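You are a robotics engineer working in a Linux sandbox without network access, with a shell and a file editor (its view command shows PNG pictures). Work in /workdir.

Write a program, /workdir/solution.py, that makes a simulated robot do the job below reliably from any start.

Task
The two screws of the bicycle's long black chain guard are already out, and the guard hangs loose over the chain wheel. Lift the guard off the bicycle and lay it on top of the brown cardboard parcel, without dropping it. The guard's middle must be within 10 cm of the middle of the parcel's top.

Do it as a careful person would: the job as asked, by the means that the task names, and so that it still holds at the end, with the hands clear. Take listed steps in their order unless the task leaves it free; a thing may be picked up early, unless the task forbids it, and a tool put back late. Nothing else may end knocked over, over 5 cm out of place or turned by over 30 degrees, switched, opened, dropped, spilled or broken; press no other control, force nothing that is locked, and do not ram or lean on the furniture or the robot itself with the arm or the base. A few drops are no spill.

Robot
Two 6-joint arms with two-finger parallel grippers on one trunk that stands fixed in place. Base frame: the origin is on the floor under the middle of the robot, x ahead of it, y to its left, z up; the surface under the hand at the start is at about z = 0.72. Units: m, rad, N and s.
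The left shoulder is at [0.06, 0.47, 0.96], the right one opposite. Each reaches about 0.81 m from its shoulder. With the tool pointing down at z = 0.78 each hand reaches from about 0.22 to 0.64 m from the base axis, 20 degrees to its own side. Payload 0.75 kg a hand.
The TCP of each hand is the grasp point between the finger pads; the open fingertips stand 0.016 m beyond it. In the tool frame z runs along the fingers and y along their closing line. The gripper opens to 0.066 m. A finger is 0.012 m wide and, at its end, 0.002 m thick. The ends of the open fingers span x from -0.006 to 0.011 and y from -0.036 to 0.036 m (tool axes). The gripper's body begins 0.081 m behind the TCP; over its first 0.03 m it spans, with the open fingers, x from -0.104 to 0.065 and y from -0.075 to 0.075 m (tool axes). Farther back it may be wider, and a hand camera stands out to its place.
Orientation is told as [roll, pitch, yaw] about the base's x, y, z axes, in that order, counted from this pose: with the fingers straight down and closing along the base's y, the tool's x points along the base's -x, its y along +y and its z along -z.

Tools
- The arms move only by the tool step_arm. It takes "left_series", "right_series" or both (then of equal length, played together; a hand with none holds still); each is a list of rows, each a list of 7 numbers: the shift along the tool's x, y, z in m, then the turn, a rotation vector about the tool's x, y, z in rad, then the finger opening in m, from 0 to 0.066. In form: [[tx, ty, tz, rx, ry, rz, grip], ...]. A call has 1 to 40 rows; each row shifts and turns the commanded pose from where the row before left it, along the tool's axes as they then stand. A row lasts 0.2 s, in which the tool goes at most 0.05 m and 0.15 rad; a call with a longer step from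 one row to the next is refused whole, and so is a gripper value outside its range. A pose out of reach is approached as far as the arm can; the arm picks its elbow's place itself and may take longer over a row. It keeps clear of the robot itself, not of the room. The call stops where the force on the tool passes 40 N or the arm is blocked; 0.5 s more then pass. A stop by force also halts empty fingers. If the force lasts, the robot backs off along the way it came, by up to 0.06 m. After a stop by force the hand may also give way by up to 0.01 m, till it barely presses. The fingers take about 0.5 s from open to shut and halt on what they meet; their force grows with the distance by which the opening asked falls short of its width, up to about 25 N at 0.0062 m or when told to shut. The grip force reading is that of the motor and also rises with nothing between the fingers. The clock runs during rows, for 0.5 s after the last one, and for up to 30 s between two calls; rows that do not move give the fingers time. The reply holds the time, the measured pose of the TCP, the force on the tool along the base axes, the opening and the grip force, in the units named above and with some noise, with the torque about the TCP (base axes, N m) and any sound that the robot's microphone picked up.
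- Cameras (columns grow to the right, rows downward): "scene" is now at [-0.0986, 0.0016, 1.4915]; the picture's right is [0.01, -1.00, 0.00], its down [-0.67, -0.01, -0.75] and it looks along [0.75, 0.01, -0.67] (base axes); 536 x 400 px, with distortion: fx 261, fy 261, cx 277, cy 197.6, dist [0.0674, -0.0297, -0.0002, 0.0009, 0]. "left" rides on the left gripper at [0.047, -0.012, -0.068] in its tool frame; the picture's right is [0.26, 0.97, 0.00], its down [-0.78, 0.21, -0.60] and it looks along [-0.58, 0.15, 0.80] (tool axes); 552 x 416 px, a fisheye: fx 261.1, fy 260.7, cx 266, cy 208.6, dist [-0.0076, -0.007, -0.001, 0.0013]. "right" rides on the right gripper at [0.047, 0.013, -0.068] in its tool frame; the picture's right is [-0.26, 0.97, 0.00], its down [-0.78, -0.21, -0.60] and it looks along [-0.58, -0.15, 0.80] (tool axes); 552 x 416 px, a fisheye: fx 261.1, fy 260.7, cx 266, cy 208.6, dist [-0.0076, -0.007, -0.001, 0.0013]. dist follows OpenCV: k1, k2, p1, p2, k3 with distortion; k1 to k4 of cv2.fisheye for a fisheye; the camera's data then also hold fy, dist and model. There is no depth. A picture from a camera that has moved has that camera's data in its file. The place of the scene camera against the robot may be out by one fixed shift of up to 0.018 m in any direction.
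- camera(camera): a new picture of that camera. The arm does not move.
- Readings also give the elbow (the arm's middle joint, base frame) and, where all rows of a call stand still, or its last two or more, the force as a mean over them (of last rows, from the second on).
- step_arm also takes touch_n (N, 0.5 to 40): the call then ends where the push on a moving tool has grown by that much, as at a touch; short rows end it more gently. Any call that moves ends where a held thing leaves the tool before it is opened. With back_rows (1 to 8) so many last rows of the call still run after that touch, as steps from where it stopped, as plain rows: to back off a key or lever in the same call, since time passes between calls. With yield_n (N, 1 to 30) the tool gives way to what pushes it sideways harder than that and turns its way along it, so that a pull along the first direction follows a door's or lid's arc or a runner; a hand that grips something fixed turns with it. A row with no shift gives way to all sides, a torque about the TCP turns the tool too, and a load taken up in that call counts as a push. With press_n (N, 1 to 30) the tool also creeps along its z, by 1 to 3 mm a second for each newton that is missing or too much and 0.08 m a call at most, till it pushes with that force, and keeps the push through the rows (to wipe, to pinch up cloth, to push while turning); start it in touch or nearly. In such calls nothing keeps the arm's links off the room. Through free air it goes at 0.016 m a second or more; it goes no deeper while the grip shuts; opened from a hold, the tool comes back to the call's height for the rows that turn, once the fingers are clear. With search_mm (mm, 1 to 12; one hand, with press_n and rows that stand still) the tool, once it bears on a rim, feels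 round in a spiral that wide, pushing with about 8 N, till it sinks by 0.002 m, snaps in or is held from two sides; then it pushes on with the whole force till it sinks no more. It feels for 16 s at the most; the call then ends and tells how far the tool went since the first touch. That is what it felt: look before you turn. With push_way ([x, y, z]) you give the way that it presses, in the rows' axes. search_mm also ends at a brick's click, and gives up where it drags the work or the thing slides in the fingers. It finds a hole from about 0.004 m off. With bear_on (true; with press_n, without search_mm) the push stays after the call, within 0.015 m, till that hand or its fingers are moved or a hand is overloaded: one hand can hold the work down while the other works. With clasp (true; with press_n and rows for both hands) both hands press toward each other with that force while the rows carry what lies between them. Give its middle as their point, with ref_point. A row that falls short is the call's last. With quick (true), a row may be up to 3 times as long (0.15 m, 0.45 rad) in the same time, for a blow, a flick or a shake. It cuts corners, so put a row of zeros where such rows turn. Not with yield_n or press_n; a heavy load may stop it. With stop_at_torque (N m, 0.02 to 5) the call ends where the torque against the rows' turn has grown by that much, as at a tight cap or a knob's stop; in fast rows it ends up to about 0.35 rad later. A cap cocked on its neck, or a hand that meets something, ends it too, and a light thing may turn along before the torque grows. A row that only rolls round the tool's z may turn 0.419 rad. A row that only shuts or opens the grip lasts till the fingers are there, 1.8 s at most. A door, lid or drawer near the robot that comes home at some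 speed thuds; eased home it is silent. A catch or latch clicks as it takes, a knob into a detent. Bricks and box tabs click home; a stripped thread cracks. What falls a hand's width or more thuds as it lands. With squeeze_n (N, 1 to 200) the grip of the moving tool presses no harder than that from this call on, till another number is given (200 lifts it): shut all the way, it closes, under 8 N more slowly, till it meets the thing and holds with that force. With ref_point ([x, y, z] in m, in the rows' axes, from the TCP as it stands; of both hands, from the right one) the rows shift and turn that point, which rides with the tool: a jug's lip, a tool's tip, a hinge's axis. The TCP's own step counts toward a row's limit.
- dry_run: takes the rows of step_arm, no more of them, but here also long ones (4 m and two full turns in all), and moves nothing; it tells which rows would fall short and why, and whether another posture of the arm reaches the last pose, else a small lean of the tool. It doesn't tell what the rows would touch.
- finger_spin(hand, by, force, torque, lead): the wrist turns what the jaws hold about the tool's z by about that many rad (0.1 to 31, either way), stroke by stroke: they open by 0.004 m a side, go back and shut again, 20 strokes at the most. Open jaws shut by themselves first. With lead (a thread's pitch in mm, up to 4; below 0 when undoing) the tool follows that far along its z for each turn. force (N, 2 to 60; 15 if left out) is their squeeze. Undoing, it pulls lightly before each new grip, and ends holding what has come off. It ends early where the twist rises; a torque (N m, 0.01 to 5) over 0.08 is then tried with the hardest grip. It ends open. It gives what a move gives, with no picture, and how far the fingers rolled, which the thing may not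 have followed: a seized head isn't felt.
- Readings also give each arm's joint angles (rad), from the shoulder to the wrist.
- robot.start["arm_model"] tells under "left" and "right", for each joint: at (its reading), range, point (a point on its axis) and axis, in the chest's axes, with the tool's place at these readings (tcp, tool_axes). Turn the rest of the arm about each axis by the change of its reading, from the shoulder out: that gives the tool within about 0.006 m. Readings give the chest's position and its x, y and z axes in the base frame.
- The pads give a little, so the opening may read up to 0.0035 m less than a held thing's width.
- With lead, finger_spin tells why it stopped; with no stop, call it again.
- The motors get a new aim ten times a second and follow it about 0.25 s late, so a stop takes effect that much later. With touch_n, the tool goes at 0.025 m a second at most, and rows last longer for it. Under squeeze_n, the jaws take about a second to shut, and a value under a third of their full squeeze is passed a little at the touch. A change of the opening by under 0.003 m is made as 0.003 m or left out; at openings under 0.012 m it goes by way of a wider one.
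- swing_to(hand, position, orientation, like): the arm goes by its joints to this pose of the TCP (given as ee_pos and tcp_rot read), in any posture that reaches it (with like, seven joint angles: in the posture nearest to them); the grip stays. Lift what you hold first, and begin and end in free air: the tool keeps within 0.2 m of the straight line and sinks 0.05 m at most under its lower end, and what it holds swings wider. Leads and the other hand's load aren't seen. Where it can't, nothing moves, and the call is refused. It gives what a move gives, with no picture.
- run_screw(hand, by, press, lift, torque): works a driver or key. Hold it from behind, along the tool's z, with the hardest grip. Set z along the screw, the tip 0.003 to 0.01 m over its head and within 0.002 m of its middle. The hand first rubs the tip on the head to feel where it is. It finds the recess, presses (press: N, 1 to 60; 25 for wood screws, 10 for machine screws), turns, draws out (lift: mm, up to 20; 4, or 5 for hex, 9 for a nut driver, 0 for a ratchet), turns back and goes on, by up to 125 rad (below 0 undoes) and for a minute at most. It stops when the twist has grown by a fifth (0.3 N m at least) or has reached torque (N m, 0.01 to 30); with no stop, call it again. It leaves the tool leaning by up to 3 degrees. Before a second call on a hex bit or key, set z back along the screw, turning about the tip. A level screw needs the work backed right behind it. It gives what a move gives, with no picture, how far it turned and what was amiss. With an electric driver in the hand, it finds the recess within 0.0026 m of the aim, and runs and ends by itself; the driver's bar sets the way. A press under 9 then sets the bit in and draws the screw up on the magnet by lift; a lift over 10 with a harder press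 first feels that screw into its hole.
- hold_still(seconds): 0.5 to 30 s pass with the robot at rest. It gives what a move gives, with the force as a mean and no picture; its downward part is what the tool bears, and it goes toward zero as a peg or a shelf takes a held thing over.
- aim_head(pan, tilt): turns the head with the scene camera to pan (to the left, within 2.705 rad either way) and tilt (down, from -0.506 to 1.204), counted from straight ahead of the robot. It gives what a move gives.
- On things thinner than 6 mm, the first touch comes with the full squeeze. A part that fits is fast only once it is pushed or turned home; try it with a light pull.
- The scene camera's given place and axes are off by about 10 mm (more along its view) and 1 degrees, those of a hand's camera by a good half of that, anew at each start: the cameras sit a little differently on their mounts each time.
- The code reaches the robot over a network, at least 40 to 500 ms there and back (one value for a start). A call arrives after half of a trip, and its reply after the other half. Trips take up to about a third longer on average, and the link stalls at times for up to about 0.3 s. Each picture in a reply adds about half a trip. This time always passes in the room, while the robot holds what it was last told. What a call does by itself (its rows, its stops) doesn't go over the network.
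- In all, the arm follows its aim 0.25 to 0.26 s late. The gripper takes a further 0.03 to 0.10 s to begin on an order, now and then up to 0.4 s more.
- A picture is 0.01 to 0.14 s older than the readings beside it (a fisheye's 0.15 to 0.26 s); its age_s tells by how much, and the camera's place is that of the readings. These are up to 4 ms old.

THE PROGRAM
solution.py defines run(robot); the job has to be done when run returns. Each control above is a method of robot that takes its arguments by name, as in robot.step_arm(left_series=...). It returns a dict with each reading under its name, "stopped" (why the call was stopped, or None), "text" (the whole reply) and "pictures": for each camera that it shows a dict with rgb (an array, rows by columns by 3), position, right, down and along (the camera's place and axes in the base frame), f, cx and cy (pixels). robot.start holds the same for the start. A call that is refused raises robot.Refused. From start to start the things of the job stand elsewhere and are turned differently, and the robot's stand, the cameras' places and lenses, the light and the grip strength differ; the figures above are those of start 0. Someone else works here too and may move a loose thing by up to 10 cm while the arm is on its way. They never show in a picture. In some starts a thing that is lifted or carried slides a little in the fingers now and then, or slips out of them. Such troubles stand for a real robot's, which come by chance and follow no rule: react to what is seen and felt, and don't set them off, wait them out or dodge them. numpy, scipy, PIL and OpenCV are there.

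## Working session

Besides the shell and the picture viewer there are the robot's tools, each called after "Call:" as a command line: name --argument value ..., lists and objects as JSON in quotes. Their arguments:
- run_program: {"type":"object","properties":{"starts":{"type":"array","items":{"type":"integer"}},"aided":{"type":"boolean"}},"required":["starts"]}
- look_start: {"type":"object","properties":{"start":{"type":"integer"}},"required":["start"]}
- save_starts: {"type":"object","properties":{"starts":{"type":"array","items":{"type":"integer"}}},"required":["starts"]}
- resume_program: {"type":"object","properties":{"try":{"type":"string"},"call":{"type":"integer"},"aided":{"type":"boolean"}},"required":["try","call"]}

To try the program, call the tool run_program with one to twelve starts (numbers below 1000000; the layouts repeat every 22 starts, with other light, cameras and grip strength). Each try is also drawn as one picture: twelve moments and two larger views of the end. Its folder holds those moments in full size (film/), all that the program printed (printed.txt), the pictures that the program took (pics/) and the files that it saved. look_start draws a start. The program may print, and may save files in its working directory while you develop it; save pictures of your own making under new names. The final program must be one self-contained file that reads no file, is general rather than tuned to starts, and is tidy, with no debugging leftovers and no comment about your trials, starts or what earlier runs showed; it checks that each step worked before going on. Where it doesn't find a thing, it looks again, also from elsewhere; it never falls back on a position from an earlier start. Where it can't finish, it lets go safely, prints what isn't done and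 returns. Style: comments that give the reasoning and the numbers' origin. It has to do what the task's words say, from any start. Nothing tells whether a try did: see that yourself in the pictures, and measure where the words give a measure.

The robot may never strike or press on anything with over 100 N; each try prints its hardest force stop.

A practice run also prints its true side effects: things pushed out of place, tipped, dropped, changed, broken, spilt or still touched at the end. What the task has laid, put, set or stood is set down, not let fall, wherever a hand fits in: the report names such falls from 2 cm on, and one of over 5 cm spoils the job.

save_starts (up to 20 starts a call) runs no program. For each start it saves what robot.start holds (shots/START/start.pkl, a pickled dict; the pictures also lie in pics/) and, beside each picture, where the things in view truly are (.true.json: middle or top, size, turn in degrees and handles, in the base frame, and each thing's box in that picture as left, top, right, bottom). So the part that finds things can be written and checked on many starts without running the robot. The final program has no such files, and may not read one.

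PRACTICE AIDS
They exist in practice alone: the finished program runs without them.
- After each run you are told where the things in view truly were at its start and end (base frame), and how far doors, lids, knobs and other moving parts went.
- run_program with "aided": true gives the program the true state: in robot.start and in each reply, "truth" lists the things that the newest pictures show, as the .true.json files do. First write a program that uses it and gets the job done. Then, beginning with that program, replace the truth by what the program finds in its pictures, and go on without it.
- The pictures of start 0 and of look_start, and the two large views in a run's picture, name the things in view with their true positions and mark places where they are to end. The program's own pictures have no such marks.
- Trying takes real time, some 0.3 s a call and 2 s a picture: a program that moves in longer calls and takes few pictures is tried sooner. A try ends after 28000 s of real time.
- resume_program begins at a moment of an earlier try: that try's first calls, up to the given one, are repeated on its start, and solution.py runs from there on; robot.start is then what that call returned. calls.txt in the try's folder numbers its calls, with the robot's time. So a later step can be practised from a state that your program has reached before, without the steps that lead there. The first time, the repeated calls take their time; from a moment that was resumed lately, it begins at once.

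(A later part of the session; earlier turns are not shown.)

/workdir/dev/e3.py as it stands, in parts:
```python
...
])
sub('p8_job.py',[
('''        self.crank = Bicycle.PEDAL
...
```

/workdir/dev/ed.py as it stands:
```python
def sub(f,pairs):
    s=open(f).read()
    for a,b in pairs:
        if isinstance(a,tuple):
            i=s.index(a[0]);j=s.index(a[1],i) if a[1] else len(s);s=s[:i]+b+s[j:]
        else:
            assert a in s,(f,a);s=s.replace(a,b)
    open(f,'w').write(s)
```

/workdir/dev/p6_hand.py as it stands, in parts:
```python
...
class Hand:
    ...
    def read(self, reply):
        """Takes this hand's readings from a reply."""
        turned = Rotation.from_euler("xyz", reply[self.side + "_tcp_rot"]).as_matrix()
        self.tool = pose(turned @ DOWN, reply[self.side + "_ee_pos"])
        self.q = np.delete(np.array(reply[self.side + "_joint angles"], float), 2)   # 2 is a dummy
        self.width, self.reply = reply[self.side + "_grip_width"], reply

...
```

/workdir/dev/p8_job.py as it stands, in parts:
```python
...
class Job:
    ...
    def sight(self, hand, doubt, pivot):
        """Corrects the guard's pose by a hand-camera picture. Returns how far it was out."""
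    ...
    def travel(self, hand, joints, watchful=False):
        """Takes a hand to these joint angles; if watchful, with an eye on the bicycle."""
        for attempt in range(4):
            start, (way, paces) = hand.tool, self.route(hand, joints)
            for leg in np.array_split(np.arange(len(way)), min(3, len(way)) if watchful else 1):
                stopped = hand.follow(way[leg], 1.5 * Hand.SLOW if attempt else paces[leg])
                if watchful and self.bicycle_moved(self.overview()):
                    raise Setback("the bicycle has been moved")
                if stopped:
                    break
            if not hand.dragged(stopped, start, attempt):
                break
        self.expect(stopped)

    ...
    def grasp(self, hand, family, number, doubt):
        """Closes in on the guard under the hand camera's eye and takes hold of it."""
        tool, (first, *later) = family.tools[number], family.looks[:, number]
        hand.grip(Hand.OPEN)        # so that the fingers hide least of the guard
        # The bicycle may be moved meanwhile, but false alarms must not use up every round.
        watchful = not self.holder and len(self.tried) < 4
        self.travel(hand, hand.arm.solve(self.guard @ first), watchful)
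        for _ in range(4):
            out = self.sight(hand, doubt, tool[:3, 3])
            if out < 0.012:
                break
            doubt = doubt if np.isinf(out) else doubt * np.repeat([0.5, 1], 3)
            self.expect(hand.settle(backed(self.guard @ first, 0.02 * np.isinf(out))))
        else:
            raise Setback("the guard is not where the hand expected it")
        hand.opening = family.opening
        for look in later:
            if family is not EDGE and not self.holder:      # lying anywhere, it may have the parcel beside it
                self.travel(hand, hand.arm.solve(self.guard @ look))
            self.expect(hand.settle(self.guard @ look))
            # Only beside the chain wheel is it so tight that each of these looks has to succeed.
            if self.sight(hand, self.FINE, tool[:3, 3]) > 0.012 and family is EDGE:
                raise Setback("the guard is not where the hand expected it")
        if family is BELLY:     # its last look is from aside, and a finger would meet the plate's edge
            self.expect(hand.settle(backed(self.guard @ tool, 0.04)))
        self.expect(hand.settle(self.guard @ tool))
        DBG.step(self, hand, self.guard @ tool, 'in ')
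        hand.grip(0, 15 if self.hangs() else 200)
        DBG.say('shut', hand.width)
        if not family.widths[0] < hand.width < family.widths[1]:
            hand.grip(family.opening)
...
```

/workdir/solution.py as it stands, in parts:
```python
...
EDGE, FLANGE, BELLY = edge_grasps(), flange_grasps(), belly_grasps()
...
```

View /workdir/pics/a.jpg

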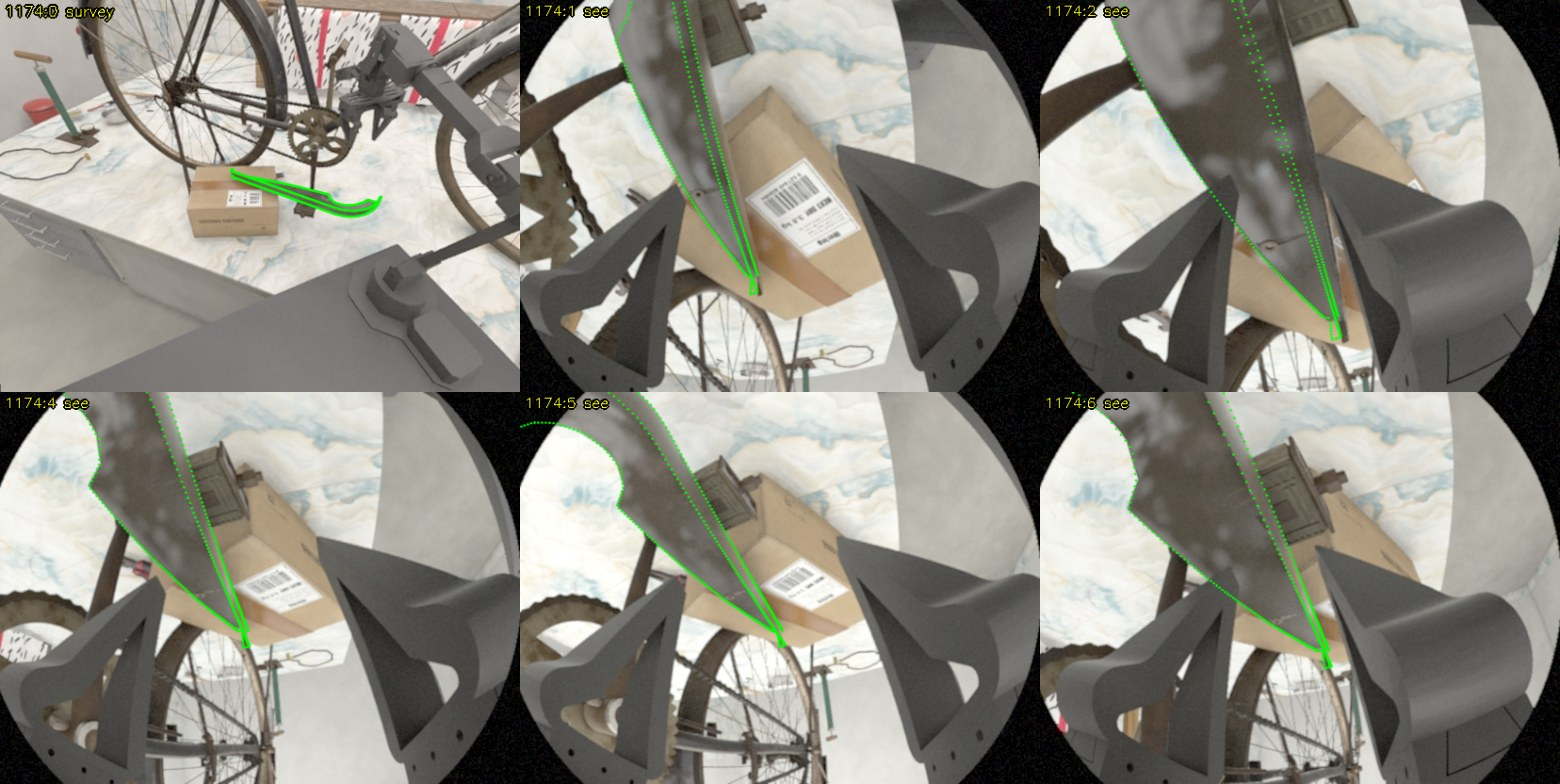

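```bash
cd /workdir && python3 - <<'EOF'
import glob,re
for f in sorted(glob.glob('runs/*_*/dbg.txt')):
    run=int(f.split('/')[1][:3])
    if run<80: continue
    t=open(f).read()
    for m in re.finditer(r'pick (\w+) ([FB]) (\d+)[^\n]*\n((?:.*\n)*?)(shut \S+|SETBACK[^\n]{0,30})',t):
        sees=re.findall(r'\[(\d+)\] see (\S+)',m[4]);F=m[4].count(' F ')
        print(f.split('/')[1],m[2],m[3],' '.join(f'{a}:{b}' for a,b in sees),'F'*F,m[5])
EOF
```

```text
082_start558 F 111 1:0.92 2:0.83 3:0.98  shut 0.0027
082_start580 F 76 1:0.84 2:0.86 3:0.87  shut 0.0029
110_start704 F 48 8:0.89 9:0.94 10:0.83 11:0.98  shut 0.0025
110_start712 F 111   SETBACK the bicycle has been moved
110_start712 F 58   SETBACK the bicycle has been moved
110_start712 F 92 3:0.84 4:0.80 5:0.83  shut 0.0029
110_start728 B 3 8:0.81 9:0.88 FFFF SETBACK the arm stopped: stopped in r
110_start728 B 2 11:0.65 12:0.76 FFF SETBACK the arm stopped: stopped in r
110_start728 B 1 14:0.64 15:0.77 FFFFF SETBACK the arm stopped: stopped in r
110_start777 F 30 8:0.95 9:0.92 10:0.96  shut 0.0026
111_start800 F 76 1:0.60 2:0.89 3:0.76 4:0.82 5:0.84  shut 0.0027
111_start822 F 76 1:0.86 2:0.84 3:0.86  shut 0.0029
111_start844 F 111 1:0.97 2:0.73 3:0.96  shut 0.0027
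112_start712 F 111   SETBACK the bicycle has been moved
113_start712 F 111 1:0.95 2:0.82 3:0.97  shut 0.0029
113_start800 F 76 1:0.60 2:0.84 3:0.86 4:0.87  shut 0.0027
113_start866 F 111 1:0.96 2:0.65 3:0.86  shut 0.0027
114_start888 F 76 1:0.82 2:0.83 3:0.87  shut 0.0027
114_start910 F 111 1:0.75 2:0.70 3:0.88 4:0.85  shut 0.0026
114_start932 F 111 1:0.96 2:0.82 3:0.96  shut 0.0029
115_start712 F 76 1:0.92 2:0.83 3:0.86  shut 0.0029
115_start866 F 93 1:0.93 2:0.65 3:0.98  shut 0.0027
115_start910 F 76 1:0.94 2:0.82 3:0.80 4:0.84  shut 0.0026
115_start954 F 76 1:0.87 2:0.81 3:0.84  shut 0.0027
115_start976 F 28 1:0.81 2:0.77  shut 0.0026
115_start998 F 96 1:0.96 2:0.85 3:0.89  shut 0.0027
138_start1152 F 46 1:0.63 2:0.81 3:0.75 4:0.54  shut 0.0027
144_start1174 F 26 1:0.68 2:0.32 FF SETBACK the arm stopped: stopped in r
144_start1174 F 94 4:0.83 5:0.81 6:0.85  shut 0.0028
```

```bash
cd /workdir/dev && cat > e4.py <<'EOF'
from ed import sub
sub('p8_job.py',[
('''        # The bicycle may be moved meanwhile, but false alarms must not use up every round.
        watchful = not self.holder and len(self.tried) < 4
''','''        # Any doubt breaks off the first three picks; false alarms must not use up every round.
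        watchful = not self.holder and len(self.tried) < 4
'''),
('''            # Only beside the chain wheel is it so tight that each of these looks has to succeed.
            if self.sight(hand, self.FINE, tool[:3, 3]) > 0.012 and family is EDGE:
''','''            # Beside the chain wheel it is too tight ever to go on after a look that has failed.
            if self.sight(hand, self.FINE, tool[:3, 3]) > 0.012 and (watchful or family is EDGE):
'''),
('''        """Takes a hand to these joint angles; if watchful, with an eye on the bicycle."""''',
 '''        """Takes a hand to these joint angles; if watchful, with an eye on anyone moving the bicycle."""'''),
])
EOF
PYTHONPATH=. python3 e4.py; python3 mkfinal.py; cd /workdir; grep -c DBG solution.py; wc solution.py; cp solution.py final_v3.py; rm -rf dev_bak9; mkdir dev_bak9; cp dev/p[0-9]*.py dev/mkfinal.py dev/dbgrun.py dev_bak9/; sed -n 1,365p solution.py
```

```text
unused in edges {'eye'}
unused in left_of {'points'}
1785 lines; long: []
0
 1784 12257 94593 solution.py
"""Lifts the loose chain guard off a bicycle and lays it on the cardboard parcel.

There is no depth camera, so every thing is placed by fitting a model of its known shape to the
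edges in a picture: roughly from the head, then to millimetres from the hand that is to touch it.
The job goes in rounds, and each round starts from what is seen and felt:

1. find the bicycle, the parcel and the guard, turning the head if need be;
2. choose the hand and the grasp, close in under the hand's camera and grip;
3. raise the guard clear of the crank and the brackets, then draw it outward;
4. carry it round the bicycle, by way of the other hand if the parcel is far;
5. set it down face down, slip the fingers out, draw back and look whether it lies there.

A step that fails raises a Setback, and the next round goes on from there.
Lengths are in m and angles in rad, unless a comment says otherwise.
"""

from functools import partial
from itertools import product

import cv2
import numpy as np
from numpy.linalg import inv as inverse
from scipy.ndimage import map_coordinates
from scipy.optimize import minimize
from scipy.spatial import cKDTree
from scipy.spatial.transform import Rotation

X, Y, Z = np.eye(3)
HANDS = ("left", "right")
DOWN = np.diag([-1.0, 1, -1])               # tool axes at a read orientation of zero
TABLE = 0.72                                # height of the counter (robot's description)


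# ---------------------------------------------------------------- poses (4 x 4 matrices)

def unit(v):
    v = np.asarray(v, float)
    return v / (np.linalg.norm(v, axis=-1, keepdims=True) + 1e-12)


def pose(rotation=np.eye(3), position=(0, 0, 0)):
    """One pose, or a stack of them where either part is a stack."""
    T = np.zeros(np.broadcast_shapes(np.shape(rotation)[:-2], np.shape(position)[:-1]) + (4, 4))
    T[..., :3, :3], T[..., :3, 3], T[..., 3, 3] = rotation, position, 1
    return T


def turn(vector):
    """The rotation matrix of a rotation vector, or a stack of them."""
    vector = np.asarray(vector, float)
    return Rotation.from_rotvec(vector.reshape(-1, 3)).as_matrix().reshape(vector.shape + (3,))


def turn_of(rotation):
    return Rotation.from_matrix(rotation).as_rotvec()


def about(axis, angles):
    """The rotation about an axis by one angle, or a stack for several."""
    return turn(np.multiply.outer(angles, axis))


def apply(T, points):
    """Points carried by one pose, or by each pose of a stack."""
    points = np.asarray(points)
    moved = np.atleast_2d(points) @ np.swapaxes(T[..., :3, :3], -1, -2) + T[..., None, :3, 3]
    return moved[..., 0, :] if points.ndim == 1 else moved


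def shifted(T, by):
    return pose(T[..., :3, :3], T[..., :3, 3] + by)


def backed(tool, by):
    """The tool drawn back along its fingers."""
    return shifted(tool, -by * tool[..., :3, 2])


def axes(z, y):
    """The rotation with this z axis whose y axis is nearest to y."""
    z = unit(z)
    x = unit(np.cross(y, z))
    return np.column_stack([x, np.cross(z, x), z])


def nudged(T, steps, pivot):
    """T after steps (shift, turn about pivot), all in T's own axes; one step or a stack."""
    steps = np.asarray(steps)
    R = turn(steps[..., 3:])
    return T @ pose(R, steps[..., :3] + pivot - R @ pivot)


def in_parts(measure, poses):
    """A measure of each of many poses, taken 800 at a time to spare memory."""
    return np.concatenate([measure(part) for part in np.array_split(poses, len(poses) // 800 + 1)])


def along(corners, step):
    """Evenly spaced points on a polyline, and the direction at each."""
    corners = np.asarray(corners, float)
    legs = np.diff(corners, axis=0)
    run = np.r_[0, np.cumsum(np.linalg.norm(legs, axis=1))]
    count = max(1, round(run[-1] / step))
    at = (np.arange(count) + 0.5) * run[-1] / count
    points = np.column_stack([np.interp(at, run, c) for c in corners.T])
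    return points, unit(legs[np.searchsorted(run, at) - 1])


# ---------------------------------------------------------------- pictures

BINS = 16                                   # directions of an edge's bright side


class View:
    """One picture, its lens, and maps of its edges."""

    def __init__(self, picture):
        self.lens, self.fisheye = picture, picture.get("model") == "fisheye"
        frame = np.column_stack([picture["right"], picture["down"], picture["along"]])
        self.place = pose(Rotation.from_matrix(frame).as_matrix(), picture["position"])
        rgb = np.asarray(picture["rgb"], np.float32)
        self.height, self.width = rgb.shape[:2]
        self.usable = np.zeros(rgb.shape[:2], np.uint8)
        self.usable[2:-2, 2:-2] = 1
        if self.fisheye:                        # its picture is black beyond 285 px
            v, u = np.indices(rgb.shape[:2])
            self.usable[np.hypot(u - picture["cx"], v - picture["cy"]) > 278] = 0
        # The counter is white marble, so the brightest tenth gives exposure and colour cast.
        grey = rgb.mean(2)
        white = rgb[grey >= np.percentile(grey[self.usable > 0], 90)].mean(0)
        self.colour = cv2.GaussianBlur(rgb / (white + 1), (0, 0), 1.0)
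        self.grey = self.colour.mean(2)
        # Cardboard: red exceeds blue by 0.11 to 0.17 of the sum, and green lies half way.
        red, green, blue = np.moveaxis(self.colour, -1, 0)
        warmth = (red - blue) / (3 * self.grey + 0.05)
        self.cardboard = (np.clip((warmth - 0.05) / 0.04, 0, 1) * (self.grey > 0.24)
                          * (np.abs(green - 0.55 * red - 0.45 * blue) < 0.27 * (red - blue)))
        # Gold on black: a spot, under 30 px wide, that is warmer than all around it.
        spots = cv2.morphologyEx(cv2.GaussianBlur(red - blue, (0, 0), 2), cv2.MORPH_TOPHAT, np.ones((31, 31)))
        self.gold = cv2.GaussianBlur(np.clip(spots / 0.06, 0, 1), (0, 0), 3)
        # The root lifts the weak edges between black parts.
        lifted = np.sqrt(self.grey + 0.01)
        self.slope = [cv2.Sobel(lifted, cv2.CV_32F, *d, scale=1 / 8) for d in ((1, 0), (0, 1))]
        self.fields = {}

    @property
    def eye(self):
        return self.place[:3, 3]

    def project(self, points):
        """Pixels of base-frame points; what the lens cannot see lands far outside."""
        k = self.lens["dist"]
        x, y, z = np.moveaxis((points - self.eye) @ self.place[:3, :3], -1, 0)
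        if self.fisheye:
            r = np.hypot(x, y) + 1e-9
            angle = np.minimum(np.arctan2(r, z), 1.5)
            a2 = angle * angle
            gain = angle * (1 + a2 * (k[0] + a2 * (k[1] + a2 * (k[2] + a2 * k[3])))) / r
            u, v = x * gain, y * gain
        else:
            z = np.maximum(z, 1e-3)
            x, y = x / z, y / z
            r2 = np.minimum(x * x + y * y, 2.5)     # the polynomial folds back farther out
            gain = 1 + r2 * (k[0] + r2 * (k[1] + r2 * k[4]))
            u = x * gain + 2 * k[2] * x * y + k[3] * (r2 + 2 * x * x)
            v = y * gain + 2 * k[3] * x * y + k[2] * (r2 + 2 * y * y)
        return np.stack([self.lens["f"] * u + self.lens["cx"],
                         self.lens["fy"] * v + self.lens["cy"]], -1)

    def rays(self, pixels):
        """Base-frame directions of pixels."""
        lens = self.lens
        K = np.array([[lens["f"], 0, lens["cx"]], [0, lens["fy"], lens["cy"]], [0, 0, 1]])
        model = cv2.fisheye if self.fisheye else cv2
        flat = model.undistortPoints(np.asarray(pixels, float).reshape(-1, 1, 2), K,
                                     np.asarray(lens["dist"], float))[:, 0]
        return unit(np.column_stack([flat, np.ones(len(flat))])) @ self.place[:3, :3].T

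    def cell(self, pixels):
        """Row and column of pixels; those outside fall on the unusable border."""
        return (np.clip(pixels[..., 1] + 0.5, 0, self.height - 1).astype(int),
                np.clip(pixels[..., 0] + 0.5, 0, self.width - 1).astype(int))

    def sees(self, points):
        return self.usable[self.cell(self.project(points))] > 0

    def bright(self, points):
        """The share of points that lie on something too bright to be black paint."""
        cells = self.cell(self.project(points))
        return (np.clip((self.grey[cells] - 0.45) * 5, 0, 1) * self.usable[cells]).mean(-1)

    def beside(self, balls):
        """The usable pixels that these balls, rows of (x, y, z, radius), do not cover."""
        usable = self.usable.copy()
        for ball, at in zip(balls, self.project(balls[:, :3])):
            x, y, z = (ball[:3] - self.eye) @ self.place[:3, :3]
            if z > 0 and np.abs(at).max() < 2000:
                size = self.lens["f"] * ball[3] / np.linalg.norm([x, y, z])
                cv2.circle(usable, tuple(map(int, at)), int(size), 0, -1)
        return usable

    def hide_balls(self, balls):
        """Marks balls as blocking the view."""
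        self.usable, self.fields = self.beside(balls), {}

    def hide(self, points, margin):
        """Marks the hull of these points, widened by margin (px), as blocking the view."""
        hull = cv2.convexHull(np.clip(self.project(points), -3000, 3000).astype(np.int32))
        cv2.fillConvexPoly(self.usable, hull, 0)
        cv2.polylines(self.usable, [hull], True, 0, 2 * margin)
        self.fields = {}

    def field(self, spread):
        """Per direction: how well an edge within about `spread` px supports an outline."""
        if not self.fields:
            gx, gy = self.slope
            size = np.hypot(gx, gy) + 1e-9
            v, u = np.indices(size.shape, np.float32)
            crest = np.ones(size.shape, bool)
            for side in (1, -1):
                crest &= size >= cv2.remap(size, u + side * gx / size, v + side * gy / size,
                                           cv2.INTER_LINEAR)
            # Saturating at a step of some 4 % of white makes faint and strong edges count alike.
            strength = crest * self.usable * size ** 2 / (size ** 2 + 0.014 ** 2)
            bearing = np.arctan2(gy, gx)
            lobes = np.empty((BINS, *size.shape), np.float32)
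            for lobe, way in zip(lobes, np.arange(BINS, dtype=np.float32) * 2 * np.pi / BINS):
                facing = np.cos(bearing - way)
                # The background is mostly, but not always, the brighter side.
                lobe[:] = strength * (np.exp(12 * (facing - 1)) + 0.6 * np.exp(-12 * (facing + 1)))
            self.fields[0] = lobes
        if spread not in self.fields:
            lobes = np.empty_like(self.fields[0])
            for lobe, sharp in zip(lobes, self.fields[0]):
                lobe[:] = np.minimum(cv2.GaussianBlur(sharp, (0, 0), spread) * spread * 2.5, 1)
            lobes -= 0.7 * lobes.mean(0)            # clutter fits every direction, so none
            lobes[:, self.usable == 0] = 0.15       # hidden parts speak neither for nor against
            self.fields[spread] = lobes.astype(np.float16)
        return self.fields[spread]


def sampled(view, chart, poses, points, *layers):
    """Mean of a chart over a model's points, for each of many poses; a point may have its own layer."""
    def mean(part):
        return chart[(*layers, *view.cell(view.project(apply(part, points))))].mean(1, float)

    return in_parts(mean, poses)


def edge_strip(corners, outward, step):
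    """Rows (point, direction, outward direction) along an edge of a model."""
    points, ahead = along(corners, step)
    out = outward(points, ahead) if callable(outward) else np.broadcast_to(outward, points.shape)
    return np.stack([points, ahead, out], 1)


def outline(view, edges, T):
    """Pixels, outward normals and pixels per metre of model edges at one pose or a stack."""
    at = view.project(apply(T, edges[:, 0]))
    ahead = view.project(apply(T, edges[:, 0] + 1e-3 * edges[:, 1])) - at
    out = view.project(apply(T, edges[:, 0] + 1e-3 * edges[:, 2])) - at
    normal = unit(ahead[..., ::-1] * [1, -1])
    normal *= np.where((normal * out).sum(-1, keepdims=True) < 0, -1, 1)
    return at, normal, 1e3 * np.linalg.norm(ahead, axis=-1)


def bin_of(normal):
    """Which of the BINS directions an edge's normal has."""
    return np.round(np.arctan2(normal[..., 1], normal[..., 0]) * BINS / 2 / np.pi).astype(int) % BINS


def thinned(view, edges, T, count):
    """At most `count` edge points in sight, spread evenly over the picture."""
    at, _, scale = outline(view, edges, T)
    run = np.cumsum(scale * view.usable[view.cell(at)])
    if not run.any():
        return edges[:0]
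    return edges[np.unique(np.searchsorted(run, (np.arange(count) + 0.5) * run[-1] / count))]


def leverage(view, edges, T, pivot):
    """Outline, and how many pixels each point moves outward per unit of each step of T."""
    at, normal, _ = outline(view, edges, T)
    moved = view.project(apply(nudged(T, 1e-4 * np.eye(6), pivot), edges[:, 0]))
    return at, normal, ((moved - at) * normal).sum(-1).T / 1e-4


def nearest_edges(view, at, normal, reach):
    """Offset (px) along each normal of the best edge within reach, and its weight."""
    offsets = np.arange(-reach - 1, reach + 1.01, 0.5)
    tangent = normal[:, ::-1] * [1, -1]
    grid = (at[:, None, None] + offsets[:, None, None] * normal[:, None, None]
            + np.arange(-2, 3)[:, None] * tangent[:, None, None])
    gx, gy = (map_coordinates(s, [grid[..., 1], grid[..., 0]], order=1).mean(2) for s in view.slope)
    across = gx * normal[:, :1] + gy * normal[:, 1:]
    size = np.abs(across)
    before, peak, after = size[:, :-2], size[:, 1:-1], size[:, 2:]
    weight = (peak ** 2 / (peak ** 2 + 0.01 ** 2) * (peak >= before) * (peak >= after)
              * (peak / (np.hypot(gx, gy)[:, 1:-1] + 1e-9)) ** 8
              * np.where(across[:, 1:-1] > 0, 1, 0.7) * np.exp(-(offsets[1:-1] / reach) ** 2))
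    best = np.arange(len(at)), weight.argmax(1)
    fine = 0.25 * (after - before)[best] / ((2 * peak - before - after)[best] + 1e-9)
    return offsets[1:-1][best[1]] + np.clip(fine, -0.25, 0.25), weight[best] * view.usable[view.cell(at)]


def align(view, model, T, doubt, pivot=np.zeros(3), spreads=(8, 5, 3, 2), swarm=2500):
    """Moves a model from about T until its outline lies on the picture's edges.

    `doubt` holds the standard deviations of T (shift, turn about pivot; own axes). A swarm
    of poses is narrowed on ever sharper edge maps, which gets past the bicycle's many false
    edges; least squares then gives the last fraction of a pixel. Returns the pose and the
    share of the outline that edges bear out.
    """
    doubt, pivot = np.asarray(doubt, float), np.asarray(pivot, float)
    prior = np.diag(doubt ** -2.0)
    chance = np.random.default_rng(0)
    steps = chance.normal(size=(3 * swarm, 6)) * doubt
    steps[0] = 0
    best = steps[0]
    for spread in np.repeat(spreads, 2):
        now = nudged(T, best, pivot)
        edges = thinned(view, model.edges(apply(inverse(now), view.eye)), now, 110)
        if len(edges) < 12:
            return T, 0.0
        _, normal, lever = leverage(view, edges, now, pivot)
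        poses = nudged(T, steps, pivot)
        merit = sampled(view, view.field(spread), poses, edges[:, 0], bin_of(normal))
        merit -= in_parts(partial(model.misfit, view), poses) + 0.004 * ((steps / doubt) ** 2).sum(1)
        leaders = steps[np.argsort(-merit)[:swarm // 40]]
        best = leaders[0]
        # Offspring scatter such that their outlines move by about the present spread.
        scatter = np.linalg.inv(lever.T @ lever / len(lever) / (0.4 * spread) ** 2 + 4 * prior)
        steps = np.vstack([leaders, np.repeat(leaders, 40, 0)
                           + chance.normal(size=(40 * len(leaders), 6)) @ np.linalg.cholesky(scatter).T])
    for reach in (4, 3, 3, 2, 2, 2):
        now = nudged(T, best, pivot)
        edges = thinned(view, model.edges(apply(inverse(now), view.eye)), now, 250)
        if len(edges) < 12:
            return T, 0.0
        at, normal, lever = leverage(view, edges, now, pivot)
        offset, weight = nearest_edges(view, at, normal, reach)
        # Neighbouring points err together, so each counts as if it were 3 px uncertain.
        trust = lever.T * weight / (1 + (2 * offset / reach) ** 2) / 3.0 ** 2
        best = best + np.linalg.solve(trust @ lever + prior, trust @ offset - prior @ best)
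    # A short piece of outline fits almost anywhere; the guard's is 180 px or more from the head
    # and 420 px or more from a hand.
    length = 6 * len(np.unique(np.round(at / 6), axis=0)) / (420 if view.fisheye else 180)
    return nudged(T, best, pivot), np.mean((weight > 0.25) & (np.abs(offset) < 1.5)) * min(length, 1)


def align_turned(view, model, T, doubt, pivot, axis):
    """Like align, for a thing that may also have swung far about an axis (its own frame)."""
    seen, support = align(view, model, T, doubt, pivot)
    if support > 0.7:
        return seen, support
    starts = [nudged(T, np.r_[0, 0, 0, angle * axis], pivot) for angle in np.arange(-0.9, 1, 0.3)]
    fits = [align(view, model, start, 2 * np.asarray(doubt), pivot, swarm=800) for start in starts]
    other = max(fits, key=lambda fit: fit[1])
    return other if other[1] > support + 0.1 else (seen, support)


# ---------------------------------------------------------------- shapes
# For `align`, each shape tells its edges as seen from an eye (in its own frame), and a misfit:
# how badly the picture's tones suit it at each of many poses.
```

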